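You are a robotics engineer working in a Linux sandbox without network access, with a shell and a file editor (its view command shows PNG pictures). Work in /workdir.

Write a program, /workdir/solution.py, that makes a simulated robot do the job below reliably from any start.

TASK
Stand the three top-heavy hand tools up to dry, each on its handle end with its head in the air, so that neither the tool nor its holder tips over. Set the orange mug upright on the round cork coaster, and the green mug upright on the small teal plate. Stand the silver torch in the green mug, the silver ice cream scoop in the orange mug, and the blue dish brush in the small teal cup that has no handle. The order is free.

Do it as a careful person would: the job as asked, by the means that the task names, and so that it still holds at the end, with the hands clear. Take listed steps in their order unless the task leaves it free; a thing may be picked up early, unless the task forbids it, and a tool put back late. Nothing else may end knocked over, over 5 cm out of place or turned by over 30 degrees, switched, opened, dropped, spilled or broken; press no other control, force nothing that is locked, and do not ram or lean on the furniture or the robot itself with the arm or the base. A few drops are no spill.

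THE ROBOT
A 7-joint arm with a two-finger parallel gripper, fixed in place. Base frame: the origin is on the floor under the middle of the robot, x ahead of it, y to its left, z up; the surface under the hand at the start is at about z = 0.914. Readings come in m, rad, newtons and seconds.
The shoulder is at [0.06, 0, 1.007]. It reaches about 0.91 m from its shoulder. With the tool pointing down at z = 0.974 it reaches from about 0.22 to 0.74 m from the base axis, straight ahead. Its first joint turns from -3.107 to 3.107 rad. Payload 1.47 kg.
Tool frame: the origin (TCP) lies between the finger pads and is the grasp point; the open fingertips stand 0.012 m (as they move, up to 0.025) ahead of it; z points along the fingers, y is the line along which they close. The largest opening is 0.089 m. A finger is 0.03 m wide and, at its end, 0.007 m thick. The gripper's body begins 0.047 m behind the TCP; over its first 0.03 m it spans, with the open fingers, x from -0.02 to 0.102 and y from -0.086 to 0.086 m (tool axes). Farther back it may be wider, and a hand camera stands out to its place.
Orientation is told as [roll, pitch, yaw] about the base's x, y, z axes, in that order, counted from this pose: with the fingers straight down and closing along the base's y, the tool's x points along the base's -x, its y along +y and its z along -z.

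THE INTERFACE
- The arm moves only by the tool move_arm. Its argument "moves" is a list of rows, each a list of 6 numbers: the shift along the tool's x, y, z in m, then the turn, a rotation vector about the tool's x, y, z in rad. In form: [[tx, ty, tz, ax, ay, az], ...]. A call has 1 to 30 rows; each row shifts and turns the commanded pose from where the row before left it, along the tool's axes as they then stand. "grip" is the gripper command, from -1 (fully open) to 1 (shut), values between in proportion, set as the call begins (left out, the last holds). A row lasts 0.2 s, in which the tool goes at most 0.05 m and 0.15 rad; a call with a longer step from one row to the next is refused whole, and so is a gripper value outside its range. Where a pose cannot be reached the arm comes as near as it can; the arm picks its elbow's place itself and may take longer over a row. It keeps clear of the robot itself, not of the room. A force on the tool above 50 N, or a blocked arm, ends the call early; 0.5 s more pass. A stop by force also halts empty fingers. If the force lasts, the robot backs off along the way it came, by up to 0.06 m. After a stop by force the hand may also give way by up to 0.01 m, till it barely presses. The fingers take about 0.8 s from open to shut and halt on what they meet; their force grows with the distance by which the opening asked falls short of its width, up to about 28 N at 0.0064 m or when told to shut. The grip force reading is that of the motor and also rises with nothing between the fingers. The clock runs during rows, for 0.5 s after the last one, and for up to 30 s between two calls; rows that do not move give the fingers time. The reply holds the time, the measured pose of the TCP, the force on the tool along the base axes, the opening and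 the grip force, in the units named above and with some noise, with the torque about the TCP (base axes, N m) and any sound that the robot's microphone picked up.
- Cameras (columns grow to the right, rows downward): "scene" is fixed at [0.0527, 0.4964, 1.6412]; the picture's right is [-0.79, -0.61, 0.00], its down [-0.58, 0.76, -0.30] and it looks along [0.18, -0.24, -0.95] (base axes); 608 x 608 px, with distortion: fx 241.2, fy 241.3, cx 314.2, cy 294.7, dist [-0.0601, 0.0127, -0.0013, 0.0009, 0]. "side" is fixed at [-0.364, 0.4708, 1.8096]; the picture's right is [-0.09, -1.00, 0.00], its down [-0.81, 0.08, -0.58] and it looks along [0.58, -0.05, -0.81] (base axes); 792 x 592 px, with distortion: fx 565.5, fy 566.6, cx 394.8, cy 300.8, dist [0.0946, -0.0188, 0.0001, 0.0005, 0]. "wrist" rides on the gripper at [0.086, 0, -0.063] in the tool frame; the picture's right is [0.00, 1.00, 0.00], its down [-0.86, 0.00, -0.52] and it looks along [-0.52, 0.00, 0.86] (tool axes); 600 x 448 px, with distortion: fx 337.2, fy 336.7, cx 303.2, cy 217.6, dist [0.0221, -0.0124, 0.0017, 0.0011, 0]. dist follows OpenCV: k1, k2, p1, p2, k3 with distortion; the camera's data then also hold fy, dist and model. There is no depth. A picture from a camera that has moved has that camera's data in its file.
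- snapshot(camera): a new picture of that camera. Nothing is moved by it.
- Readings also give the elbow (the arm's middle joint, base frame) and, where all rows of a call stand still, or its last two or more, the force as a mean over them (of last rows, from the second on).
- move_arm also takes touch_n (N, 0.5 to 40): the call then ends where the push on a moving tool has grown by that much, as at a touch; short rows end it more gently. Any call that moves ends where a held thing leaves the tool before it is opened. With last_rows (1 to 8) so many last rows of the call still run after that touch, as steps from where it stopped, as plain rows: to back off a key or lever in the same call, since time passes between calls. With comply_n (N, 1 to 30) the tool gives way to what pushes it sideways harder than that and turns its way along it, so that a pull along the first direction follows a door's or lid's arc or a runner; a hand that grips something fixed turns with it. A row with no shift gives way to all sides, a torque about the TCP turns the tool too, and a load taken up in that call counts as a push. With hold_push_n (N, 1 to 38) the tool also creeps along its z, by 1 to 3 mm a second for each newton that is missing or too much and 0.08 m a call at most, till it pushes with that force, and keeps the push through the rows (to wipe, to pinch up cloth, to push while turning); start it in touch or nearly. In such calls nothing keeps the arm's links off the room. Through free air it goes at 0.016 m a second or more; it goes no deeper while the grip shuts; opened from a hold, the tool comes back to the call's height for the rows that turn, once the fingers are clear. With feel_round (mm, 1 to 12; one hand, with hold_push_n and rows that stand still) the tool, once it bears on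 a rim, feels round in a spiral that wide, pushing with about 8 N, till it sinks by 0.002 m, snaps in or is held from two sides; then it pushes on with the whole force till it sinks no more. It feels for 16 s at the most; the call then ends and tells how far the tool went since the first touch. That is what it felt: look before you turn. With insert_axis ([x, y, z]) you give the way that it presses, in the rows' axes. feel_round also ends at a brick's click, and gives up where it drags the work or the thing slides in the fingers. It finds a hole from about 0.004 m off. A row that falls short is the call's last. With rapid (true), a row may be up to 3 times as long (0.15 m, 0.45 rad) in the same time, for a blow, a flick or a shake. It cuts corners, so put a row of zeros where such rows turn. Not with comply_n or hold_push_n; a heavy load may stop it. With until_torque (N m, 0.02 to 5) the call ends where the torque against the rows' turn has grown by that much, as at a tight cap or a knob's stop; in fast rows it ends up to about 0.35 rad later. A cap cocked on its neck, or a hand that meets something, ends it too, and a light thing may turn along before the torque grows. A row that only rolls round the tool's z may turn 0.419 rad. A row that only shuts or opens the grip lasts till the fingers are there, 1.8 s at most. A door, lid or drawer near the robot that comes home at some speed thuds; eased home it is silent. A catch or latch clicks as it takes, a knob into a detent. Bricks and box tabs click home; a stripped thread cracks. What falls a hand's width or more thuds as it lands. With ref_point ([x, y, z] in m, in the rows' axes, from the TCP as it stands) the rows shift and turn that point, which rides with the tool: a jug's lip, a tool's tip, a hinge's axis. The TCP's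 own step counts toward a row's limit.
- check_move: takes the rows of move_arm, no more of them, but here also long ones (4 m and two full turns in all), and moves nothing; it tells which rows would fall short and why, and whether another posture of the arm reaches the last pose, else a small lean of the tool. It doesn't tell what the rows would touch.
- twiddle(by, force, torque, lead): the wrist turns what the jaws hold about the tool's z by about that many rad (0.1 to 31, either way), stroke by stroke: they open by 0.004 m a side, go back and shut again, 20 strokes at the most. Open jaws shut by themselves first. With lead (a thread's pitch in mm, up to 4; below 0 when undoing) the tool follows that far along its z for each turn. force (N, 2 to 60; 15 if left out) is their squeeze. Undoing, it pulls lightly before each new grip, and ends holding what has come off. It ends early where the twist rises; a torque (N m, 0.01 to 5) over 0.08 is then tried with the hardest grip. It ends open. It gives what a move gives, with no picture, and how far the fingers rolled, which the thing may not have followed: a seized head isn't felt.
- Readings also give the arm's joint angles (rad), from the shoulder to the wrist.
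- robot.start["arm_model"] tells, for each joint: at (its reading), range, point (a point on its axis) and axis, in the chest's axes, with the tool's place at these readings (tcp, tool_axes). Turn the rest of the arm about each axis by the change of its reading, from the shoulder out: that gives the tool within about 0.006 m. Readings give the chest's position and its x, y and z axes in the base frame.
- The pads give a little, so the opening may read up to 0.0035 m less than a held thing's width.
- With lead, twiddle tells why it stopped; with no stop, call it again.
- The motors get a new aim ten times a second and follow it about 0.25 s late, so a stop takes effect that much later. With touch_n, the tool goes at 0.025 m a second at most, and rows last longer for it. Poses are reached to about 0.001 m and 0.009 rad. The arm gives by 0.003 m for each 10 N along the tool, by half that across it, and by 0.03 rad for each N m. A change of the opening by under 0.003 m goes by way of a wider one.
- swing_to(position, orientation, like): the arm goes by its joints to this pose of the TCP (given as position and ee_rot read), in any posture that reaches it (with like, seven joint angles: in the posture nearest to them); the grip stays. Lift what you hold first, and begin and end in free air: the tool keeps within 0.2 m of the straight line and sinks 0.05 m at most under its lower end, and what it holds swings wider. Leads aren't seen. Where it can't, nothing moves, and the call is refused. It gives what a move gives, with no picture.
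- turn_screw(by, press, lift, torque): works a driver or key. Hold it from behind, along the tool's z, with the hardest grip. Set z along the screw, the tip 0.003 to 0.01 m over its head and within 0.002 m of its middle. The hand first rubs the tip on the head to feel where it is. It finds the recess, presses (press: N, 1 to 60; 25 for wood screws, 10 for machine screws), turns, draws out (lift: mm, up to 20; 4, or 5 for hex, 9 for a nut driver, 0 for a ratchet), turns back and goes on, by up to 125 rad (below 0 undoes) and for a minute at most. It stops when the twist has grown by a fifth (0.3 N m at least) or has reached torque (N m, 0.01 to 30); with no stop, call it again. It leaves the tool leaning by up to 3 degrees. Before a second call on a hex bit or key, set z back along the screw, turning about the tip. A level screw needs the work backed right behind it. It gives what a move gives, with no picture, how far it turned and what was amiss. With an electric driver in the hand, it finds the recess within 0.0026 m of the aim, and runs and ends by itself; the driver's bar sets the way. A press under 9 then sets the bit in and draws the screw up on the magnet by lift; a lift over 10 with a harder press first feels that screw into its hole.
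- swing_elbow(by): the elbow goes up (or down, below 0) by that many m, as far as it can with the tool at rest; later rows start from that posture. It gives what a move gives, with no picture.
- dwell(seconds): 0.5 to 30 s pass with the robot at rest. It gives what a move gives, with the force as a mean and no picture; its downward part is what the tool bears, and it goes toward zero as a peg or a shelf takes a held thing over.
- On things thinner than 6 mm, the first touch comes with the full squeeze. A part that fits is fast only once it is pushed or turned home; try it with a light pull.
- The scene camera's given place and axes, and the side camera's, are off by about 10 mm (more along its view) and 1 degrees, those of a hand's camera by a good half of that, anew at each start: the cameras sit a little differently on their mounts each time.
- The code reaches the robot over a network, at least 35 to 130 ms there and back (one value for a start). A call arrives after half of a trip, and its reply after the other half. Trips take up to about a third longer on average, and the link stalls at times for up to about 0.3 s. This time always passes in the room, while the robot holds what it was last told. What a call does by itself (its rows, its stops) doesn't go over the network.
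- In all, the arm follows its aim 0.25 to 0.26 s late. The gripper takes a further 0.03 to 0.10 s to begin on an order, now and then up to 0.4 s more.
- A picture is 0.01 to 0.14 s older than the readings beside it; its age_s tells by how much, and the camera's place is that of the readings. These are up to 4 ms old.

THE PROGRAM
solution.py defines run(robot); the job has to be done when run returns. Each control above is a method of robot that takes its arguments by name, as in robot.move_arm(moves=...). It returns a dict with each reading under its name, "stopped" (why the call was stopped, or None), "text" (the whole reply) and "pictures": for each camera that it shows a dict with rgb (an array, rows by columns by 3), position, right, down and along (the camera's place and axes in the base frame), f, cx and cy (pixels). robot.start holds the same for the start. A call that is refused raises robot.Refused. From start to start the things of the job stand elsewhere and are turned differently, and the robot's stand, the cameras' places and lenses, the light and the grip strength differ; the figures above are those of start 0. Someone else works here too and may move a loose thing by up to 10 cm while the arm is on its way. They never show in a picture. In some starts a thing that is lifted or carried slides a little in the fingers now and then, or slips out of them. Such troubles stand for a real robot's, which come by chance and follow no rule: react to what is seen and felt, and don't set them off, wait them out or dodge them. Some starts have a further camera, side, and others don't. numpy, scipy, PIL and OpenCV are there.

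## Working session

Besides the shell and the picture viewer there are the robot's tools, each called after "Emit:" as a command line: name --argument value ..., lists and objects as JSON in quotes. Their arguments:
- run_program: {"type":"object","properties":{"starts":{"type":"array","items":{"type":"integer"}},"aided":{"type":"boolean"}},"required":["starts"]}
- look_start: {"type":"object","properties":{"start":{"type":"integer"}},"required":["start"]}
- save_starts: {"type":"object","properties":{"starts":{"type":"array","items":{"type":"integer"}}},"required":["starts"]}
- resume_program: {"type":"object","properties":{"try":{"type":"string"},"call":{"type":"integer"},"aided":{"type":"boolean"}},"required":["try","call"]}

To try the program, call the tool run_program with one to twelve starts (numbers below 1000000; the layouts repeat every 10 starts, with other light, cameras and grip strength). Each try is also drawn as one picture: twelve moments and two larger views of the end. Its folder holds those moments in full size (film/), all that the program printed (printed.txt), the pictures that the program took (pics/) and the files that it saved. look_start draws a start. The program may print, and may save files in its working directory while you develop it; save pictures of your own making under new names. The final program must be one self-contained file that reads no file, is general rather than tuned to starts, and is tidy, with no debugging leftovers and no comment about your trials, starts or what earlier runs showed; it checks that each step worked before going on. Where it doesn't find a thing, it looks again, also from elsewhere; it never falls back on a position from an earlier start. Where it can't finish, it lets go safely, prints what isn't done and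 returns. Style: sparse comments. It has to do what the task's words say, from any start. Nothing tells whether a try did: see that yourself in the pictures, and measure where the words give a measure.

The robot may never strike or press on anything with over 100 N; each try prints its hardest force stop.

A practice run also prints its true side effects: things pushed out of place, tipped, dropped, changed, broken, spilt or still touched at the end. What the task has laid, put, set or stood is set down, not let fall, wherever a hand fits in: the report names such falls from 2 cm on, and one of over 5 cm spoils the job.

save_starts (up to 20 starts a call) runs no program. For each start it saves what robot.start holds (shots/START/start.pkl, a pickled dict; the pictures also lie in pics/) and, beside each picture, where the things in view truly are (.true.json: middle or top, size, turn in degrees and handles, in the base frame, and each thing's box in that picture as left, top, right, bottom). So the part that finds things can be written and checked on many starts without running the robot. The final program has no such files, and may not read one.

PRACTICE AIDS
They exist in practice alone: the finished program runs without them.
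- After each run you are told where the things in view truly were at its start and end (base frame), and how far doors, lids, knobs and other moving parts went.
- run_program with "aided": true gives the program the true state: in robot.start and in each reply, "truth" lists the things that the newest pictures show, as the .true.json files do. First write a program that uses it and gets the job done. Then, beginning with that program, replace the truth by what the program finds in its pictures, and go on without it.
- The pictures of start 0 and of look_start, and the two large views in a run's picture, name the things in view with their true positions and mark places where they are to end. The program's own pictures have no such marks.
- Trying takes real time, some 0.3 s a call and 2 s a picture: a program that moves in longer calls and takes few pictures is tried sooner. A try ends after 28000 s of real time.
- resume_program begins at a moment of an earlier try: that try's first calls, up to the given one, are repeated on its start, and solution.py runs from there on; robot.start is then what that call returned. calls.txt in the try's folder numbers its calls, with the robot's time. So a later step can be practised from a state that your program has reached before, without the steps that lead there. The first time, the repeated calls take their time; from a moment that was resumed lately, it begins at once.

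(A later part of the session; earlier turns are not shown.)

```bash
cd /workdir; ls; wc -l src/*; cat mk.sh; cat src/10_base* src/20_camera*
```

```text
E.pkl
H.pkl
IH.pkl
R0.pkl
R1.pkl
SC0.pkl
SC1.pkl
a.txt
ana.py
cam0.py
col.py
dev.py
dump.py
hooks.py
kin.py
mk.sh
mont.py
pics
runs
shots
shp.py
shp2.py
solution.py
src
src_v1
start0
t1.py
t10.py
t11.py
t12.py
t13.py
t14.py
t15.py
t16.py
t17.py
t18.py
t19.py
t2.py
t20.py
t21.py
t22.py
t23.py
t24.py
t3.py
t4.py
t5.py
t6.py
t7.py
t8.py
t9.py
tri.py
v
  229 src/10_base.py
  227 src/20_camera.py
  458 src/30_finding.py
  324 src/40_plan.py
   54 src/50_arm.py
  301 src/60_job.py
 1593 total
#!/bin/bash
cd /workdir
if [ "$1" = final ]; then cat src/*.py > solution.py
elif [ "$1" = drops ]; then cat src/*.py hooks.py | sed "s/^#DROPS/_DROPS.update({n: random.SystemRandom().randrange(2, 16 if n in MUGS else 42) for n in GOAL if random.SystemRandom().random() < ${2:-0.6}})/" > solution.py
else cat src/*.py hooks.py > solution.py; fi
python -c "import ast;ast.parse(open('solution.py').read())"; wc -l solution.py
"""Put two mugs on their mats and stand a torch, a scoop and a brush in their holders."""
import copy
import functools
import itertools
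from dataclasses import dataclass, replace

import cv2
import numpy as np
from scipy.ndimage import gaussian_filter1d
from scipy.optimize import least_squares
from scipy.signal import correlate
from scipy.spatial import cKDTree
from scipy.spatial.transform import Rotation

TOP = 0.914
UP = np.array([0.0, 0.0, 1.0])
SHOULDER = np.array([0.06, 0.0, 1.007])
FINGERS_DOWN = np.diag([-1.0, 1.0, -1.0])
WIDEST = 0.089
NOTHING = np.zeros((0, 4))

ORANGE, GREEN, CUP = "orange mug", "green mug", "teal cup"
COASTER, PLATE = "cork coaster", "teal plate"
TORCH, SCOOP, BRUSH = "torch", "ice cream scoop", "dish brush"
MUGS, VESSELS, TOOLS = (ORANGE, GREEN), (ORANGE, GREEN, CUP), (TORCH, SCOOP, BRUSH)
GOAL = {ORANGE: COASTER, GREEN: PLATE, BRUSH: CUP, SCOOP: ORANGE, TORCH: GREEN}


# ---------------------------------------------------------------- geometry

def wrap(angle):
    return (angle + np.pi) % (2 * np.pi) - np.pi


def toward(angle):
    return np.array([np.cos(angle), np.sin(angle), 0.0])


def azimuth(p):
    return np.arctan2(p[1] - SHOULDER[1], p[0] - SHOULDER[0])


def radius(p):
    return np.hypot(p[0] - SHOULDER[0], p[1] - SHOULDER[1])


def polar(angle, r, z):
    return np.r_[SHOULDER[:2] + r * toward(angle)[:2], z]


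def apart(a, b):
    return np.hypot(a[0] - b[0], a[1] - b[1])


def distance(a, b):
    """How far apart two poses are, in m and in rad."""
    return np.linalg.norm((a - b)[:3, 3]), Rotation.from_matrix(a[:3, :3].T @ b[:3, :3]).magnitude()


def frame(p, yaw=0.0, rise=0.0, roll=0.0):
    """Pose at p whose x axis points along yaw and climbs by rise."""
    T = np.eye(4)
    T[:3, :3] = Rotation.from_euler("xyz", [roll, -rise, yaw]).as_matrix()
    T[:3, 3] = p
    return T


def hand_pose(p, heading, tilt):
    """Tool pose with the camera on the side of heading and the fingers tilted that way."""
    return frame(p, heading, tilt, np.pi)


def heading_of(T):
    return np.arctan2(T[0, 1], -T[1, 1])


def tilt_of(T):
    return np.arctan2(T[:3, 2] @ toward(heading_of(T)), -T[2, 2])


def yaw_of(T):
    return np.arctan2(T[1, 0], T[0, 0])


def rise_of(T):
    return np.arcsin(T[2, 0])


def roll_of(T):
    return np.arctan2(T[2, 1], T[2, 2])


def shifted(T, by):
    T = T.copy()
    T[:3, 3] += by
    return T


def carry(T, points):
    return points @ T[:3, :3].T + T[:3, 3]


def carry_spheres(T, spheres):
    return np.c_[carry(T, spheres[:, :3]), spheres[:, 3]]


def unit(v):
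    return v / (np.linalg.norm(v, axis=-1, keepdims=True) + 1e-9)


def ramp(x, low, high):
    return np.clip((x - low) / (high - low), 0, 1)


def disc(r, z, x=0.0):
    a = np.linspace(0, 2 * np.pi, 48, endpoint=False)
    return np.c_[x + r * np.cos(a), r * np.sin(a), np.full(48, z)]


def tube(*stations):
    """Circles round the x axis, each given as (x, radius) or (x, radius, z of its middle)."""
    return np.vstack([disc(r, x)[:, ::-1] + [0, 0, sum(z)] for x, r, *z in stations])


def box(xs, ys, zs):
    return np.array(list(itertools.product(xs, ys, zs)), float)


def beads(*stations, step=0.008):
    """Spheres (x, y, z, radius) strung along a line through the stations."""
    rows = np.array(stations, float)
    return np.vstack([np.linspace(a, b, int(np.linalg.norm((b - a)[:3]) / step) + 2)
                      for a, b in zip(rows, rows[1:])])


def fingertip(width):
    """How far the tips stand ahead of the TCP at this opening."""
    return 0.055 * np.sqrt(1 - ((width / 2 - 0.009) / 0.055) ** 2) - 0.030


# ---------------------------------------------------------------- the things

@dataclass(frozen=True)
class Shape:
    """Tools have their origin at the handle end and x toward the head; the rest stand on theirs."""
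    colour: str
    height: float          # of the outline seen from above
    spheres: np.ndarray
    parts: tuple = ()      # convex pieces
    hollows: tuple = ()    # loops with the colour outside them or, on metal, darkness inside
    grooves: tuple = ()    # dark circles round the axis
    radius: float = 0.0
    floor: float = 0.0     # height of the face that carries another thing
    rolls: tuple = (0.0,)  # the ways in which a tool can lie
    balance: float = 0.105  # where along a tool its weight acts


def hoops(*stations, thickness=0.008):
    """Spheres round the z axis, each hoop given as (outer radius, height)."""
    centres = np.vstack([disc(r - thickness, z)[::1 if r > 0.045 else 3] for r, z in stations])
    return np.c_[centres, np.full(len(centres), thickness)]


def mug_shape(colour):
    wall = hoops(*[(0.04, z) for z in np.linspace(0.008, 0.087, 6)])
    return Shape(colour, 0.095, np.vstack([wall, HANDLE]), hollows=(disc(0.0365, 0.094),), radius=0.04, floor=0.006)


MUG_BODY = np.vstack([disc(0.04, 0), disc(0.04, 0.095)])
HANDLE = beads((0.04, 0, 0.078, 0.006), (0.071, 0, 0.074, 0.007), (0.071, 0, 0.03, 0.007), (0.04, 0, 0.022, 0.006))
BOWL = np.vstack([disc(0.024 * np.cos(a), 0.007 - 0.024 * np.sin(a), 0.166) for a in np.linspace(0, 1.5, 8)])
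SHAPES = {
    ORANGE: mug_shape("orange"),
    GREEN: mug_shape("green"),
    CUP: Shape("teal", 0.075, hoops(*[(0.032, z) for z in np.linspace(0.008, 0.067, 5)]),
               (np.vstack([disc(0.026, 0), disc(0.0312, 0.074)]),), radius=0.032, floor=0.004),
    PLATE: Shape("teal", 0.023, hoops((0.1, 0.015), (0.085, 0.01), (0.06, -0.003), (0.035, -0.003)),
                 (disc(0.1, 0.023),), radius=0.1, floor=0.005),
    COASTER: Shape("cork", 0.007, hoops((0.048, 0.003), (0.03, 0.003), thickness=0.004),
                   (disc(0.0475, 0.005),), radius=0.048, floor=0.007),
    TORCH: Shape("metal", 0.02,
                 beads((0.012, 0, 0, 0.0155), (0.1, 0, 0, 0.0155), (0.13, 0, 0, 0.022), (0.149, 0, 0, 0.022)),
                 (tube((0, 0.0135), (0.003, 0.015), (0.108, 0.015)),
                  tube((0.106, 0.015), (0.128, 0.022), (0.165, 0.022), (0.167, 0.0205))),
                 hollows=(tube((0.167, 0.0195))[::-1],),
                 grooves=tuple(tube((x, 0.022)) for x in (0.135, 0.141, 0.147)), balance=0.136),
    SCOOP: Shape("metal", 0.017,
                 np.vstack([beads((0.012, 0, 0, 0.0125), (0.065, 0, 0, 0.0125), (0.1, 0, 0, 0.009), (0.14, 0, 0, 0.009)),
                            np.c_[disc(0.012, -0.005, 0.166)[::6], np.full(8, 0.012)]]),
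                 (tube((0, 0.003), (0.004, 0.009), (0.012, 0.0125), (0.05, 0.013), (0.07, 0.0122), (0.095, 0.009)),
                  tube((0.09, 0.009), (0.118, 0.008)), tube((0.114, 0.008), (0.146, 0.009)), BOWL),
                 hollows=(disc(0.0225, 0.007, 0.166),), rolls=(0.0, np.pi)),
    BRUSH: Shape("brush", 0.016,
                 beads((0.006, 0, 0, 0.007), (0.07, 0, 0.003, 0.007), (0.112, 0, 0.011, 0.007),
                       (0.126, 0, 0.007, 0.014), (0.158, 0, 0.007, 0.0145)),
                 (tube((0, 0.007), (0.072, 0.007, 0.003)), tube((0.068, 0.007, 0.003), (0.12, 0.007, 0.012)),
                  np.vstack([box((0.116, 0.17), (-0.011, 0.011), (0.01, 0.017)),
                             box((0.119, 0.167), (-0.014, 0.014), (0.01, 0.017)),
                             box((0.119, 0.167), (-0.011, 0.011), (0.007, 0.02))]),
                  box((0.121, 0.165), (-0.0115, 0.0115), (-0.007, 0.008))),
                 rolls=(0.0, np.pi, 1.45, -1.45)),
}


def middle_of(name, T):
    return carry(T, np.array([0.09 if name in TOOLS else 0.0, 0, 0]))


def spheres_of(poses):
    return np.vstack([NOTHING] + [carry_spheres(T, SHAPES[name].spheres) for name, T in poses.items()])


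def without(poses, *names):
    return {name: T for name, T in poses.items() if name not in names}


def resting(name, p, yaw=0.0, roll=0.0, under=NOTHING):
    """How a thing rests with its middle over p: on the counter, or if a tool also on the spheres under it."""
    if name not in TOOLS:
        return frame([p[0], p[1], TOP], yaw)
    own = SHAPES[name].spheres - [0.09, 0, 0, 0]
    level = carry_spheres(frame([p[0], p[1], 0], yaw, 0, roll), own)
    off, touch = np.linalg.norm(level[:, None, :2] - under[:, :2], axis=2), own[:, 3:] + under[:, 3]
    borne = (under[:, 2] + np.sqrt(np.abs(touch ** 2 - off ** 2))) * (off < touch - 0.005)
    needed = np.maximum(borne.max(1, initial=0), TOP + own[:, 3]) - level[:, 2]
    rises = np.linspace(-0.5, 0.5, 201)
    heights = (needed - rises[:, None] * own[:, 0]).max(1)
    k = (heights + (SHAPES[name].balance - 0.09) * rises).argmin()
    return frame([p[0], p[1], heights[k]], yaw, rises[k], roll) @ frame([-0.09, 0, 0])


# ---------------------------------------------------------------- pictures

def plane_grid(centre, half, step, z):
    ticks = np.arange(-round(half / step), round(half / step) + 1) * step
    x, y = np.meshgrid(centre[0] + ticks, centre[1] + ticks)
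    return np.dstack([x, y, np.full(x.shape, z)])


def lookup(image, uv):
    uv = uv.astype(np.float32)
    return cv2.remap(image, uv[..., 0], uv[..., 1], cv2.INTER_LINEAR)


def blur(image, sigma):
    return cv2.GaussianBlur(image, (0, 0), sigma)


def square(n):
    return np.ones((n, n), np.uint8)


def finger_parts(width):
    half, tip = width / 2, fingertip(width)
    finger = (box((-0.014, 0.014), (half, half + 0.007), (tip - 0.05, tip)),
              box((-0.016, 0.016), (half, half + 0.014), (tip - 0.05, tip - 0.018)),
              np.vstack([box((-0.018, 0.018), (half + 0.006, half + 0.026), (tip - 0.046,)),
                         box((-0.02, 0.02), (max(half - 0.02, 0), half + 0.042), (tip - 0.075,))]))
    return [part * [1, side, 1] for part in finger for side in (1, -1)]


def camera_pose(picture):
    T = frame(picture["position"])
    T[:3, :3] = Rotation.from_matrix(np.stack([picture[k] for k in ("right", "down", "along")], 1)).as_matrix()
    return T


class View:
    """A picture of the wrist camera with the hand's pose and opening."""

    def __init__(self, picture, hand, width):
        self.rgb = np.ascontiguousarray(picture["rgb"][..., :3])
        self.size = self.rgb.shape[:2]
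        self.hand, self.width = hand, width
        self.K = np.array([[picture["f"], 0, picture["cx"]],
                           [0, picture.get("fy", picture["f"]), picture["cy"]], [0, 0, 1.0]])
        self.dist = np.array(picture.get("dist", np.zeros(5)), float)
        self.given = camera_pose(picture)
        self.layers = {}
        self.remount(np.zeros(6))

    def remount(self, error):
        p, R = self.given[:3, 3], self.given[:3, :3]
        self.p, self.R = p + R @ error[:3], R @ Rotation.from_rotvec(error[3:]).as_matrix()
        self.clear = self.whole = cv2.erode(np.ones(self.size, np.float32), square(7), borderValue=0)
        self.clear = self.behind([carry(self.hand, part) for part in finger_parts(self.width)], 3).clear

    def behind(self, parts, pixels=6):
        """This view with what the convex parts cover marked as not clear."""
        view = copy.copy(self)
        view.clear = self.clear.copy()
        for part in parts:
            hull = cv2.convexHull(self.project(part).astype(np.int32))
            cv2.fillConvexPoly(view.clear, hull, 0)
            cv2.polylines(view.clear, [hull], True, 0, 2 * pixels)
        return view

    def project(self, points):
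        c = (points - self.p) @ self.R
        x, y = (c[..., i] / np.maximum(c[..., 2], 1e-3) for i in (0, 1))
        k1, k2, p1, p2, k3 = self.dist
        r = np.minimum(x * x + y * y, 3.5)
        gain = 1 + r * (k1 + r * (k2 + r * k3))
        u = x * gain + 2 * p1 * x * y + p2 * (r + 2 * x * x) * (r < 3.5)
        v = y * gain + 2 * p2 * x * y + p1 * (r + 2 * y * y) * (r < 3.5)
        return np.clip(np.stack([u, v], -1) * self.K.diagonal()[:2] + self.K[:2, 2], -3000, 3000)

    def rays(self, uv):
        xy = cv2.undistortPoints(np.array(uv, float).reshape(-1, 1, 2), self.K, self.dist)[:, 0]
        return np.c_[xy, np.ones(len(xy))]

    def hit(self, rays, z=TOP):
        d = rays @ self.R.T
        return self.p + d * ((z - self.p[2]) / np.minimum(d[:, 2], -0.05))[:, None]

    def middle(self):
        return self.hit(np.array([[0.0, 0.0, 1.0]]))[0]

    def sample(self, name, points):
        return lookup(self.layer(name), self.project(points))

    def shows(self, points):
        return lookup(self.clear, self.project(points))

    def layer(self, name):
        if name not in self.layers:
            self.layers[name] = LAYERS[name](self).astype(np.float32)
        return self.layers[name]


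def balanced(view):
    """Colours divided by that of the counter."""
    pixels = view.rgb[::4, ::4].reshape(-1, 3).astype(float)
    high = pixels.max(1)
    pale = (high >= np.percentile(high, 45)) & (high < 248) & (np.ptp(pixels, axis=1) < 0.25 * high)
    return view.rgb / np.maximum(np.median(pixels[pale], 0) if pale.sum() > 200 else 180.0, 40.0)


def tone(view):
    """Hue in degrees, saturation and brightness."""
    colour = blur(view.layer("balanced"), 0.7)
    log = np.log(colour + 0.08)
    a, b = log[..., 0] - log[..., 1], log[..., 2] - log[..., 1]
    return np.dstack([np.degrees(np.arctan2(b, a)) % 360, np.hypot(a, b), colour.mean(2)])


def tinted(hues, saturations, darkest):
    def layer(view):
        hue, saturation, value = cv2.split(view.layer("tone"))
        return (ramp(hue, hues[0] - 5, hues[0]) * ramp(hue, hues[1] + 5, hues[1])
                * ramp(saturation, *saturations) * ramp(value, 0.6 * darkest, darkest))
    return layer


def shade(view):
    return np.log(view.layer("balanced").mean(2) + 0.1)


def smooth(view):
    return blur(np.log(view.layer("balanced") + 0.15), 1.0)


def cork(view):
    log = np.log(blur(view.layer("balanced"), 1.3) + 0.08)
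    a, b = log[..., 0] - log[..., 1], log[..., 2] - log[..., 1]
    grain = blur(np.abs(view.layer("shade") - cv2.medianBlur(view.layer("shade"), 5)), 2.5)
    return (ramp(a - b, 0.09, 0.2) * ramp(a - b, 0.6, 0.45) * ramp(a + b, -0.16, -0.08) * ramp(a + b, 0.12, 0.06)
            * ramp(log[..., 1], -1.3, -0.9) * ramp(grain, 0.006, 0.018))


def detail(view):
    """Fine changes of brightness, in which soft shadows hardly show."""
    return blur(view.layer("shade"), 0.8) - 0.9 * blur(view.layer("shade"), 2.5)


def slope(view):
    return np.dstack([cv2.Sobel(view.layer("detail"), -1, 1, 0), cv2.Sobel(view.layer("detail"), -1, 0, 1)]) / 8


def grey(view):
    """Without colour and not amid darkness."""
    coloured = cv2.dilate(ramp(blur(view.layer("tone")[..., 1], 1), 0.15, 0.3), square(5))
    return (1 - coloured) * ramp(blur(view.layer("bare"), 10), 0.15, 0.5)


def bare(view):
    """Pale, even and without colour, like the counter."""
    _, saturation, value = (cv2.medianBlur(c, 5) for c in cv2.split(view.layer("tone")))
    return ramp(saturation, 0.16, 0.1) * ramp(value, 0.3, 0.45)


def specks(view):
    plain = cv2.medianBlur(view.rgb, 11).astype(np.float32)
    level = plain.mean(2)
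    even = (level > 70) & (np.ptp(plain, axis=2) < 0.25 * level)
    even &= cv2.morphologyEx(level, cv2.MORPH_GRADIENT, square(7)) < 14
    even = cv2.erode(even.astype(np.uint8), square(5), borderValue=0)
    fine = blur(view.layer("shade"), 0.7)
    return np.dstack([np.clip(blur(fine, 3) - fine, -0.15, 0.15) * even, even])


def brush(view):
    return np.maximum(view.layer("blue"), view.layer("yellow"))


LAYERS = {
    "balanced": balanced, "tone": tone, "shade": shade, "smooth": smooth, "slope": slope, "specks": specks,
    "bare": bare, "grey": grey, "detail": detail, "cork": cork, "brush": brush,
    "orange": tinted((303, 340), (0.18, 0.45), 0.15),
    "green": tinted((205, 245), (0.06, 0.2), 0.1),
    "teal": tinted((171, 192), (0.08, 0.4), 0.05),
    "blue": tinted((150, 168), (0.08, 0.28), 0.3),
    "yellow": tinted((255, 285), (0.1, 0.28), 0.3),
}


def speck_pairs(a, b, reach):
    """Rays of two views that meet the same specks of the counter."""
    step, n, r = 0.001, 24, round(reach / 0.001)
    if apart(a.middle(), b.middle()) > 0.4:
        return None
    grid = plane_grid((a.middle() + b.middle()) / 2, 0.28, step, TOP)
    A, B = a.sample("specks", grid), b.sample("specks", grid)
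    pairs = []
    for i, j in itertools.product(range(n + r, len(grid) - n - r, 40), repeat=2):
        patch = np.s_[i - n:i + n + 1, j - n:j + n + 1]
        if min(A[patch][..., 1].mean(), B[patch][..., 1].mean()) < 0.85:
            continue
        around = B[i - n - r:i + n + r + 1, j - n - r:j + n + r + 1, 0]
        match = cv2.matchTemplate(around.copy(), A[patch][..., 0].copy(), cv2.TM_CCOEFF_NORMED)
        y, x = np.unravel_index(match.argmax(), match.shape)
        if match[y, x] > 0.5 and 0 < min(x, y) and max(x, y) < 2 * r:
            fine = [0.5 * (lo - hi) / (lo - 2 * mid + hi - 1e-9)
                    for lo, mid, hi in (match[y, x - 1:x + 2], match[y - 1:y + 2, x])]
            pairs.append((grid[i, j], grid[i, j] + step * np.array([x - r + fine[0], y - r + fine[1], 0])))
    if len(pairs) < 4:
        return None
    pairs = np.array(pairs)
    return a, b, a.rays(a.project(pairs[:, 0])), b.rays(b.project(pairs[:, 1]))


def calibrate(views):
    """The wrist camera's error on its mount, from the counter seen in overlapping pictures."""
    error = np.zeros(6)

    def misfit(e):
        for view in views:
            view.remount(e)
        gaps = [(a.hit(ra) - b.hit(rb))[:, :2].ravel() / 0.0004 for a, b, ra, rb in matched]
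        return np.concatenate(gaps + [e[:3] / 0.01, e[3:] / 0.02])

    for reach, loss in ((0.03, "soft_l1"), (0.006, "cauchy")):
        matched = [m for a, b in itertools.combinations(views, 2) if (m := speck_pairs(a, b, reach))]
        error = least_squares(misfit, error, loss=loss, x_scale=0.01).x
        misfit(error)
    return error
```

```bash
cd /workdir; cat src/30_finding*
```

```text
# ---------------------------------------------------------------- finding things

CONTOUR, HOLLOW, GROOVE = range(3)
CELL = 0.003
SLIDING = np.array([0.008, 0.002, 0.008, 0.1, 0.15, 0.03])
SETTLING, CREEPING = SLIDING * [0.4, 1, 0.4, 1, 0.1, 1], SLIDING * [0.1, 0.3, 0.1, 0.3, 0.04, 0.3]
BARREL = ("bare", box(np.linspace(0.01, 0.13, 12), np.linspace(-0.02, 0.02, 5), (0,)))
LEANING = {TORCH: (0.024, 0.47), SCOOP: (0.03, 0.61), BRUSH: (0.019, 0.57)}
CORES = {TORCH: BARREL, SCOOP: BARREL, COASTER: ("cork", np.vstack([disc(0.015, 0.007), disc(0.03, 0.007)]))}


@dataclass
class Sighting:
    pose: np.ndarray
    match: float           # how well the visible outline lies on edges of the right kind, 0 to 1
    seen: float            # share of the outline that is visible
    edges: tuple = (0, 0, 0)  # mean strength of the visible edges of each kind

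    @property
    def merit(self):
        return self.match * min(self.seen + 0.15, 1)


def silhouettes(view, parts, T):
    """Each convex part's outline as a loop of points in the room."""
    placed = [carry(T, part) for part in parts]
    return [p[cv2.convexHull(view.project(p).astype(np.float32), returnPoints=False)[:, 0]] for p in placed]


def covered(view, loops, uv, grow=0.0):
    """Which picture points lie inside any of the loops."""
    result = np.zeros(uv.shape[:-1], bool)
    for loop in loops:
        corners = view.project(loop)
        sides = np.roll(corners, -1, 0) - corners
        inward = sides[:, ::-1] * [-1, 1] / (np.linalg.norm(sides, axis=1, keepdims=True) + 1e-9)
        result |= (uv @ inward.T - (corners * inward).sum(1) > -grow).all(-1)
    return result


def solids(poses):
    """The convex parts of these things in the room."""
    return [carry(T, part) for name, T in poses.items() for part in SHAPES[name].parts or (MUG_BODY, HANDLE[:, :3])]


def trace(view, loop):
    """Evenly spaced points on a loop, and its outward normals in the picture."""
    closed = np.vstack([loop, loop[:1]])
    sides = np.diff(view.project(closed), axis=0)
    length = np.r_[0, np.cumsum(np.linalg.norm(sides, axis=1))]
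    at = np.linspace(0, length[-1], int(np.clip(length[-1] / 4, 12, 120)), endpoint=False)
    normals = sides[np.searchsorted(length[:-1], at, "right") - 1][:, ::-1] * [1, -1] + 1e-9
    return (np.stack([np.interp(at, length, closed[:, k]) for k in range(3)], 1),
            normals / np.linalg.norm(normals, axis=1, keepdims=True))


def outline(view, shape, T):
    """Points on a thing's edges, their normals in the picture and their kinds."""
    hulls, pieces = silhouettes(view, shape.parts, T), []
    for hull in hulls:
        p, n = trace(view, hull)
        keep = ~covered(view, [other for other in hulls if other is not hull], view.project(p), 0.5)
        pieces.append((p[keep], n[keep], CONTOUR))
    for loop in shape.hollows:
        p = carry(T, loop)
        if unit(np.cross(p[1] - p[0], p[2] - p[1]) * 1e6) @ unit(view.p - p.mean(0)) > 0.3 or not hulls:
            pieces.append((*trace(view, silhouettes(view, [loop], T)[0]), HOLLOW))
    for loop in shape.grooves:
        p = carry(T, loop)
        across = (view.project(np.roll(p, 1, 0)) - view.project(np.roll(p, -1, 0)))[:, ::-1] * [1, -1] + 1e-9
        facing = (p - p.mean(0)) @ (view.p - p.mean(0))
        keep = facing > 0.4 * facing.max()
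        pieces.append((p[keep], across[keep] / np.linalg.norm(across[keep], axis=1, keepdims=True), GROOVE))
    points, normals, kinds = zip(*pieces)
    return np.vstack(points), np.vstack(normals), np.repeat(kinds, [len(p) for p in points])


def edge_profiles(view, colour, at, normals, kinds):
    """How much each picture point looks like an edge of its kind, 0 to 1."""
    n = normals[:, None]

    def soft(x, half):
        return np.maximum(x, 0) / (np.abs(x) + half)

    def beside(name, pixels):
        return lookup(view.layer(name), at + pixels * n)

    if colour != "metal":
        reach = np.where(kinds == HOLLOW, -1, 1)[:, None, None] * (2.5 if colour == "cork" else 1.5)
        return np.clip(beside(colour, -reach) - beside(colour, reach), 0, 1)
    slopes = beside("slope", 0)
    across, along = (slopes * n).sum(-1), (slopes * n[..., ::-1] * [1, -1]).sum(-1)
    inner, outer = beside("shade", -1.8), beside("shade", 1.8)
    return np.choose(kinds[:, None], [soft(np.abs(across) - np.abs(along), 0.01) * np.where(across < 0, 1, 0.4),
                                      soft(outer - inner, 0.15),
                                      soft(np.minimum(inner, outer) - beside("shade", 0), 0.03)])


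def nudge(pivot, change):
    """The motion by change (shift and turn) in the axes of pivot."""
    M = np.eye(4)
    M[:3, :3], M[:3, 3] = Rotation.from_rotvec(change[3:]).as_matrix(), change[:3]
    return pivot @ M @ np.linalg.inv(pivot)


def edge_rates(view, points, normals, pivot, ways):
    """By how many pixels each point moves along its normal for each way of moving about pivot."""
    uv = view.project(points)
    return 100 * np.stack([((view.project(carry(nudge(pivot, way / 100), points)) - uv) * normals).sum(1)
                           for way in ways], 1)


def fit_outline(view, shape, T, pivot, spans):
    """Move T within spans (shifts and turns about pivot) till the outline lies on the picture's edges."""
    ways = np.diag(spans)[np.flatnonzero(spans)]
    count = 15 if len(ways) > 2 else 41
    ticks = np.array(list(itertools.product(np.linspace(-1, 1, count), repeat=len(ways))), np.float32)
    for scale in (1, 0.45, 0.1):
        points, normals, kinds = outline(view, shape, T)
        if not len(points):
            return Sighting(T, 0.0, 0.0)
        rates = scale * edge_rates(view, points, normals, pivot, ways).astype(np.float32)
        reach = int(min(np.abs(rates).sum(1).max(), 150)) + 3
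        at = view.project(points)[:, None] + normals[:, None] * np.arange(-2 * reach, 2 * reach + 1)[:, None] / 2
        visible = lookup(view.clear, at)
        edges = edge_profiles(view, shape.colour, at, normals, kinds) * visible
        edges = gaussian_filter1d(edges, np.clip(2.5 * np.abs(rates).mean() / count, 1, 12), axis=1)
        index = np.clip(2 * (rates @ ticks.T + reach) + 0.5, 0, 4 * reach).astype(np.int32)
        weights = np.array([1, 0.4, 0.5])[kinds] / np.bincount(kinds)[kinds]
        best = (weights @ np.take_along_axis(edges, index, 1) - 0.001 * (ticks ** 2).sum(1)).argmax()
        T = nudge(pivot, scale * ticks[best] @ ways) @ T
    rows = np.arange(len(points))
    shown, found = visible[rows, index[:, best]] > 0.5, edges[rows, index[:, best]]
    strengths = [found[shown & (kinds == k)].sum() / max((shown & (kinds == k)).sum(), 8) for k in range(3)]
    contour, hollow, groove = strengths
    if shape.colour != "metal":
        match = ramp(found[shown], 0, 0.55).sum() / max(shown.sum(), 1)
    elif shape.grooves:
        match = ramp(contour, 0.2, 0.45) * ramp(groove, 0.15, 0.42)
    else:
        match = ramp(contour, 0.3, 0.6) * (ramp(hollow, 0.1, 0.45) if HOLLOW in kinds else 0.85)
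    return Sighting(T, float(match), float(shown.mean()), strengths)


def edges_near(view, points, normals, sigma):
    """For each point: the pixels along its normal to the edges about it, their pull, and the sharpness right there."""
    steps, n = np.linspace(-2.5, 2.5, 41) * sigma, normals[:, None]
    at = view.project(points)[:, None] + n * steps[:, None]
    across, along = (np.abs(lookup(view.layer("smooth"), at + d) - lookup(view.layer("smooth"), at - d)).max(-1)
                     for d in (n, n[..., ::-1] * [1, -1]))
    edges = np.maximum(across - along, 0)
    edges *= lookup(view.whole, at) / (edges + 0.08)
    pulls = edges ** 2 * np.exp(-0.5 * (steps / sigma) ** 2) + 1e-9
    return pulls @ steps / pulls.sum(1), pulls.sum(1), (edges * np.exp(-0.5 * (steps / 2.5) ** 2)).max(1)


def snap(view, edges_at, T, play, start=(0, 0, 0, 0, 0, 0)):
    """Draw a held tool's edges onto the picture's; play limits its shifts and turns between the pads."""
    pinch, change = view.hand.copy(), np.array(start, float)
    pinch[:3, 3] = T[:3, 3] + T[:3, 0] * ((pinch - T)[:3, 3] @ T[:3, 0])
    for sigma in (8, 6, 4, 3, 2, 1.5, 1.5):
        points, normals, kinds = edges_at(nudge(pinch, change * play) @ T)
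        rates = edge_rates(view, points, normals, pinch, np.diag(play))
        offsets, pulls, sharpness = edges_near(view, points, normals, sigma)
        worth = np.where(kinds == HOLLOW, 2, 1) * lookup(view.whole, view.project(points[None]))[0] + 1e-9
        weighted = rates.T * worth * pulls / (pulls + 0.5) / (2 * sigma ** 2)
        change += 1.3 * np.linalg.solve(weighted @ rates + np.eye(6), weighted @ offsets - change)
    return Sighting(nudge(pinch, change * play) @ T, np.average(sharpness, weights=worth) - 0.01 * change @ change, 1)


def slid(view, edges_at, T, than):
    """A new pose of a held tool that fits the picture clearly better than a given sighting, if there is one."""
    best = max((snap(view, edges_at, T, SLIDING, (x, 0, z, 0, turn, 0))
                for x, z, turn in itertools.product((0, -1), (0, 1), (0, 1, -1))), key=lambda s: s.match)
    return best if best.match > max(than.match + 0.11, 0.45) else None


class Marks:
    """The edges of a tool as they show when it has just been gripped, by which its slides are followed."""

    def __init__(self, view, name, T):
        edges_at = functools.partial(outline, view, SHAPES[name])
        fit = snap(view, edges_at, T, SETTLING)
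        if (moved := slid(view, edges_at, T, fit)) and moved.match > fit.match + 0.2:
            fit, T = moved, moved.pose
        points, normals, kinds = edges_at(fit.pose)
        pixel = normals @ view.R[:, :2].T * ((points - view.p) @ view.R[:, 2:]) / view.K[0, 0]
        for sigma in (4, 3, 2, 1.5, 1.5):
            offsets, _, sharpness = edges_near(view, points, normals, sigma)
            points = points + pixel * offsets[:, None]
        keep = sharpness >= min(0.4, np.median(sharpness))
        self.pairs, self.kinds = carry(np.linalg.inv(T), np.stack([points, points + pixel])[:, keep]), kinds[keep]
        self.grip = np.linalg.inv(view.hand) @ T

    def follow(self, view):
        """The tool's pose in the hand by this view."""
        def edges_at(pose):
            inner, outer = carry(pose, self.pairs)
            return inner, unit(view.project(outer) - view.project(inner)), self.kinds

        T = view.hand @ self.grip
        still = snap(view, edges_at, T, CREEPING)
        self.grip = np.linalg.inv(view.hand) @ (slid(view, edges_at, T, still) or still).pose
        return self.grip


def coarse(image):
    """A millimetre map averaged over cells of CELL."""
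    k = round(CELL / 0.001)
    n = len(image) // k
    return image[:n * k, :n * k].reshape(n, k, n, k).mean((1, 3))


def directions(image):
    """Edges as complex numbers of length up to 1 at twice their angle, so that their sign drops out."""
    g = (cv2.Sobel(image, -1, 1, 0) + 1j * cv2.Sobel(image, -1, 0, 1)) / 8
    return g * g / (np.abs(g) ** 2 + 0.012 ** 2)


@functools.lru_cache(None)
def template(name, yaw):
    """What a thing looks like from above: its edge directions if of metal, else where its colour is and is not."""
    shape, T = SHAPES[name], frame(np.zeros(3), yaw)
    n = 3 * int(((shape.radius or 0.1) + 0.02) / CELL) + 1
    drawing = np.zeros((2 * n + 1, 2 * n + 1), np.uint8)

    def corners(part):
        xy = (carry(T, part) - middle_of(name, T))[:, :2] * 1000 + n
        return cv2.convexHull(np.rint(xy * 16).astype(np.int32))

    for part in shape.parts:
        cv2.fillConvexPoly(drawing, corners(part), 1, shift=4)
    if shape.colour == "metal":
        cv2.polylines(drawing, [corners(mark) for mark in shape.hollows + shape.grooves], True, 0, 2, shift=4)
        edges = directions(0.1 * blur(drawing.astype(np.float32), 1.2))
        return (coarse(edges / np.abs(edges).sum()) * 9).astype(np.complex64)
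    if name in MUGS:
        r = np.hypot(*np.mgrid[-n:n + 1, -n:n + 1]) / 1000
        drawing, beside = np.abs(r - 0.0385) < 0.002, np.abs(r - 0.029) < 0.004
    else:
        beside = np.abs(cv2.distanceTransform(1 - drawing, cv2.DIST_L2, 3) - 9) < 6
    return (coarse(drawing / drawing.sum() - 0.8 * beside / beside.sum()) * 9).astype(np.float32)


def guesses(view, name, allowed):
    """Places and turns at which the view, spread out flat, looks like the thing."""
    shape = SHAPES[name]
    grid = plane_grid(view.middle(), 0.46, CELL, TOP + shape.height)
    uv = view.project(grid).astype(np.float32)
    fine = cv2.resize(uv, None, fx=3, fy=3)
    if shape.colour == "metal":
        flat = coarse(directions(lookup(view.layer("detail"), fine))) * lookup(view.layer("grey"), uv)
    else:
        flat = coarse(lookup(view.layer(shape.colour), fine))
    flat = flat * lookup(view.clear, uv)
    if np.abs(flat).sum() * CELL ** 2 < 0.0004:
        return
    yaws = np.linspace(0, 2 * np.pi, 60, endpoint=False) if name in TOOLS else np.zeros(1)
    scores = np.stack([correlate(flat, template(name, yaw), "same", "fft").real for yaw in yaws])
    scores *= (np.linalg.norm(grid - view.middle(), axis=2) < 0.36) & allowed(grid)
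    least = max(0.5 * scores.max(), 0.1)
    for _ in range(4):
        k, i, j = np.unravel_index(scores.argmax(), scores.shape)
        if scores[k, i, j] < least:
            return
        yield grid[i, j], yaws[k]
        scores[np.abs(wrap(yaws - yaws[k])) < 0.5] *= np.linalg.norm(grid - grid[i, j], axis=2) > 0.03


def bristles(view, T):
    """How well the head of the brush shows blue and yellow where it should."""
    ring = np.array([[0, 0.02], [0.014, 0.0135], [-0.014, 0.0135], [0.0115, 0], [-0.0115, 0], [0, -0.007]])
    points = carry(T, np.stack([np.c_[np.full(6, x), ring] for x in (0.13, 0.143, 0.156)]))
    facing = ramp((unit(points - points.mean(1, keepdims=True)) * unit(view.p - points)).sum(-1), 0.45, 0.8)
    blue = view.sample("blue", points)
    return np.average(np.where(ring[:, 1] > 0.01, blue, 1 - blue), weights=facing * view.shows(points) + 1e-6)


def gleam(view, T):
    """How clearly the scoop's handle and the back of its bowl mirror the lights."""
    handle = box(np.linspace(0.015, 0.13, 12), np.linspace(-0.008, 0.008, 7), (0,)).reshape(12, 7, 3)
    bowl = np.stack([disc(r, -0.01, 0.166) for r in (0.005, 0.01, 0.015, 0.02)])
    handle, bowl = (view.sample("shade", carry(T, points)) for points in (handle, bowl))
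    return ramp(np.ptp(handle.mean(0)), 0.1, 0.25) * ramp(bowl.std(), 0.08, 0.17)


def settle(view, name, T):
    """Fit a thing that rests on a level face, starting from pose T."""
    spans = [0.012, 0.009, 0, 0, 0, 0.12] if name in TOOLS else [0.03, 0.03, 0, 0, 0, 0]
    sighting = fit_outline(view, SHAPES[name], T, frame(middle_of(name, T), yaw_of(T)), spans)
    if name == SCOOP and T[2, 2] < 0:
        sighting.match = 0.72 * ramp(sighting.edges[CONTOUR], 0.28, 0.5) * gleam(view, sighting.pose)
    if name in CORES:
        layer, points = CORES[name]
        points = carry(sighting.pose, points)[None]
        sighting.match *= ramp(np.average(view.sample(layer, points), weights=view.shows(points) + 1e-6), 0.3, 0.65)
    if name == BRUSH:
        sighting.match *= 0.5 + 0.5 * ramp(bristles(view, sighting.pose), 0.2, 0.8)
    return sighting


def sightings(view, name, allowed, under):
    """The thing fitted at each likely place, in each way that it can lie there."""
    for p, yaw in guesses(view, name, allowed):
        first = settle(view, name, resting(name, p, yaw))
        yield first
        if name in TOOLS and first.edges[CONTOUR] > 0.25:
            p, yaw = middle_of(name, first.pose), yaw_of(first.pose)
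            rolls = SHAPES[name].rolls if first.edges[HOLLOW] < 0.41 else (0.0,)
            ways = [resting(name, p, yaw, roll, spheres) for spheres in (NOTHING, under) for roll in rolls]
            yield from (settle(view, name, T) for i, T in enumerate(ways)
                        if i and not any(np.allclose(T, other) for other in ways[:i]))


def leaning(view, name, holder):
    """The tool fitted as it leans in its holder, every way round that shows its head."""
    shape, (foot, lean) = SHAPES[name], LEANING[name]
    floor = holder[:3, 3] + (SHAPES[GOAL[name]].floor + 0.005) * UP
    head = shape.spheres[shape.spheres[:, 0] > 0.13, :3]
    for heading, roll in itertools.product(np.arange(12) * np.pi / 6, shape.rolls):
        T = frame(floor - foot * toward(heading), heading, np.pi / 2 - lean, roll)
        if view.shows(carry(T, head)[None]).mean() > 0.5:
            fit = fit_outline(view, shape, T, frame(floor, heading), [0, 0, 0.006, 0, 0.08, 0.27])
            seen = view.shows(carry(fit.pose, head)[None]).mean() * ramp(fit.seen, 0.2, 0.45)
            yield Sighting(fit.pose, np.sqrt(fit.match), seen)


def handle_yaw(views, name, T):
    """The turn of a mug that puts its handle where the views show its colour."""
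    shape, yaws = SHAPES[name], np.linspace(-np.pi, np.pi, 120, endpoint=False)
    handles = np.stack([carry(frame(T[:3, 3], yaw), HANDLE[:, :3]) for yaw in yaws])
    votes = np.zeros(len(yaws))
    for view in views:
        body = silhouettes(view, [MUG_BODY], T)
        free = ~covered(view, body, view.project(handles), 3) * view.shows(handles)
        votes += (free * (view.sample(shape.colour, handles) - 0.4)).sum(1)
    return yaws[gaussian_filter1d(votes, 1, mode="wrap").argmax()]


def counter_edge(views):
    """Direction and distance from the shoulder of the line at which the bare counter begins."""
    grid = plane_grid(SHOULDER, 0.7, 0.005, TOP)
    seen = [view.shows(grid) for view in views]
    evidence = sum(s * (2 * view.sample("bare", grid) - 1) for s, view in zip(seen, views)) / np.maximum(sum(seen), 1)
    normals, steps = np.linspace(-2, 2, 161), []
    for normal in normals:
        depth = np.clip((grid - SHOULDER) @ toward(normal) / 0.005, 0, 101).astype(int)
        profile = np.bincount(depth.ravel(), evidence.ravel(), 102)[1:-1]
        steps.append(np.correlate(profile, np.repeat([-1, 1], 6), "valid"))
    i, j = np.unravel_index(np.argmax(steps), np.shape(steps))
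    return normals[i], (j + 7) * 0.005


def standing_clutter(views, poses, edge):
    """Spheres at the back of the counter through which no view sees bare counter."""
    grid = plane_grid(SHOULDER, 1.0, 0.025, TOP)
    standing = (grid - SHOULDER) @ toward(edge[0]) - edge[1] > 0.28
    things = [carry(T, SHAPES[name].spheres[:, :3]) for name, T in poses.items()]
    loops = [silhouettes(view, things, np.eye(4)) for view in views]
    spheres = []
    for height in np.arange(0, 0.34, 0.03):
        points, blocked = grid + height * UP, np.zeros(standing.shape, bool)
        for view, known in zip(views, loops):
            seen = (view.shows(points) > 0.9) & ~covered(view, known, view.project(points), 14)
            bare = view.sample("bare", points) > 0.5
            blocked |= seen & ~bare
            standing &= ~(seen & bare)
        if height == 0:
            standing &= blocked
        spheres.append(points[standing])
    centres = np.vstack(spheres)
    return np.c_[centres, np.full(len(centres), 0.015)]


def free_ground(views, poses, edge):
    """A map in cells of 5 mm of the distance to the counter's edge, the sink or clutter."""
    grid = plane_grid(SHOULDER, 1.0, 0.005, TOP)
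    votes = sum(view.behind(solids(poses), 10).shows(grid) * (2 * view.sample("bare", grid) - 1) for view in views)
    taken = cKDTree(spheres_of(poses)[:, :2]).query(grid[..., :2], distance_upper_bound=0.05)[0] < 0.05
    free = ((votes > 0) | taken & (votes > -0.5)) & ((grid - SHOULDER) @ toward(edge[0]) > edge[1])
    free = cv2.morphologyEx(cv2.medianBlur(free.astype(np.uint8), 7), cv2.MORPH_CLOSE, square(5))
    _, labels, sizes, _ = cv2.connectedComponentsWithStats(cv2.morphologyEx(free, cv2.MORPH_OPEN, square(9)))
    main = labels == sizes[1:, cv2.CC_STAT_AREA].argmax() + 1
    return 0.005 * cv2.distanceTransform(main.astype(np.uint8), cv2.DIST_L2, 3)


LIKELY, SURE = 0.5, 0.75
ON_MAT = {ORANGE: 0.011, GREEN: 0.018}


def stands(name, T):
    return name in TOOLS and rise_of(T) > 0.8


class Scene:
    """What is known of the counter and the things on it."""

    def __init__(self):
        self.poses, self.lost = {}, set(SHAPES)
        self.clutter, self.ground = NOTHING, np.ones((401, 401), np.float32)

    def room(self, points):
        """How far the points are from the counter's edge, the sink or clutter."""
        cells = np.clip(np.rint((points[..., :2] - SHOULDER[:2] + 1) / 0.005), 0, 400).astype(int)
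        return self.ground[cells[..., 1], cells[..., 0]]

    def done(self, name):
        if name in self.lost or GOAL[name] in self.lost:
            return False
        off = apart(self.poses[name][:3, 3], self.poses[GOAL[name]][:3, 3])
        return off < ON_MAT[name] if name in MUGS else stands(name, self.poses[name]) and off < 0.045

    def floor_for(self, p):
        for mat in (COASTER, PLATE):
            if mat in self.poses and apart(p, self.poses[mat][:3, 3]) < 0.45 * SHAPES[mat].radius + 0.01:
                return TOP + SHAPES[mat].floor
        return TOP

    def candidates(self, view, name, wanted):
        """Sightings of a thing: first where it was, and if that is in doubt all over the view."""
        others = without(self.poses, name, *self.lost)
        cover = {n: T for n, T in others.items() if stands(n, T) or name not in VESSELS and n not in (COASTER, PLATE)}
        view = view.behind(solids(cover), 3)
        old = self.poses.get(name)
        if old is not None and not stands(name, old):
            yield (again := settle(view, name, old))
            if again.merit > SURE:
                return
        under = spheres_of({n: T for n, T in others.items() if n not in VESSELS and not stands(n, T)})
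        for sighting in sightings(view, name, lambda points: self.room(points) > 0, under):
            if self.room(middle_of(name, sighting.pose)) > 0.012:
                yield sighting
        if wanted and name in TOOLS and GOAL[name] in others:
            yield from leaning(view, name, others[GOAL[name]])

    def spot(self, views, name, least, wanted=False):
        """Place a thing by its best sighting in the views; returns whether that is good enough."""
        found = [(s, view) for view in views for s in self.candidates(view, name, wanted) if s.merit > least]
        if not found:
            return False
        best, view = max(found, key=lambda f: f[0].merit - 0.2 * apart(f[1].p, middle_of(name, f[0].pose)))
        T = best.pose
        if name in MUGS:
            rim = view.rays(view.project(carry(T, SHAPES[name].height * UP)))
            p = view.hit(rim, self.floor_for(T[:3, 3]) + SHAPES[name].height)[0] - SHAPES[name].height * UP
            T = frame(p, handle_yaw(views, name, frame(p)))
        self.poses[name] = T
        self.lost.discard(name)
        return True

    def take_in(self, view, wanted, held=None):
        """Update the things that the view shows; returns whether the wanted one is among them."""
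        for name, T in without(self.poses, wanted, held).items():
            if not stands(name, T) and apart(middle_of(name, T), view.middle()) < 0.35:
                self.spot([view], name, SURE)
        return self.spot([view], wanted, LIKELY, True)
```

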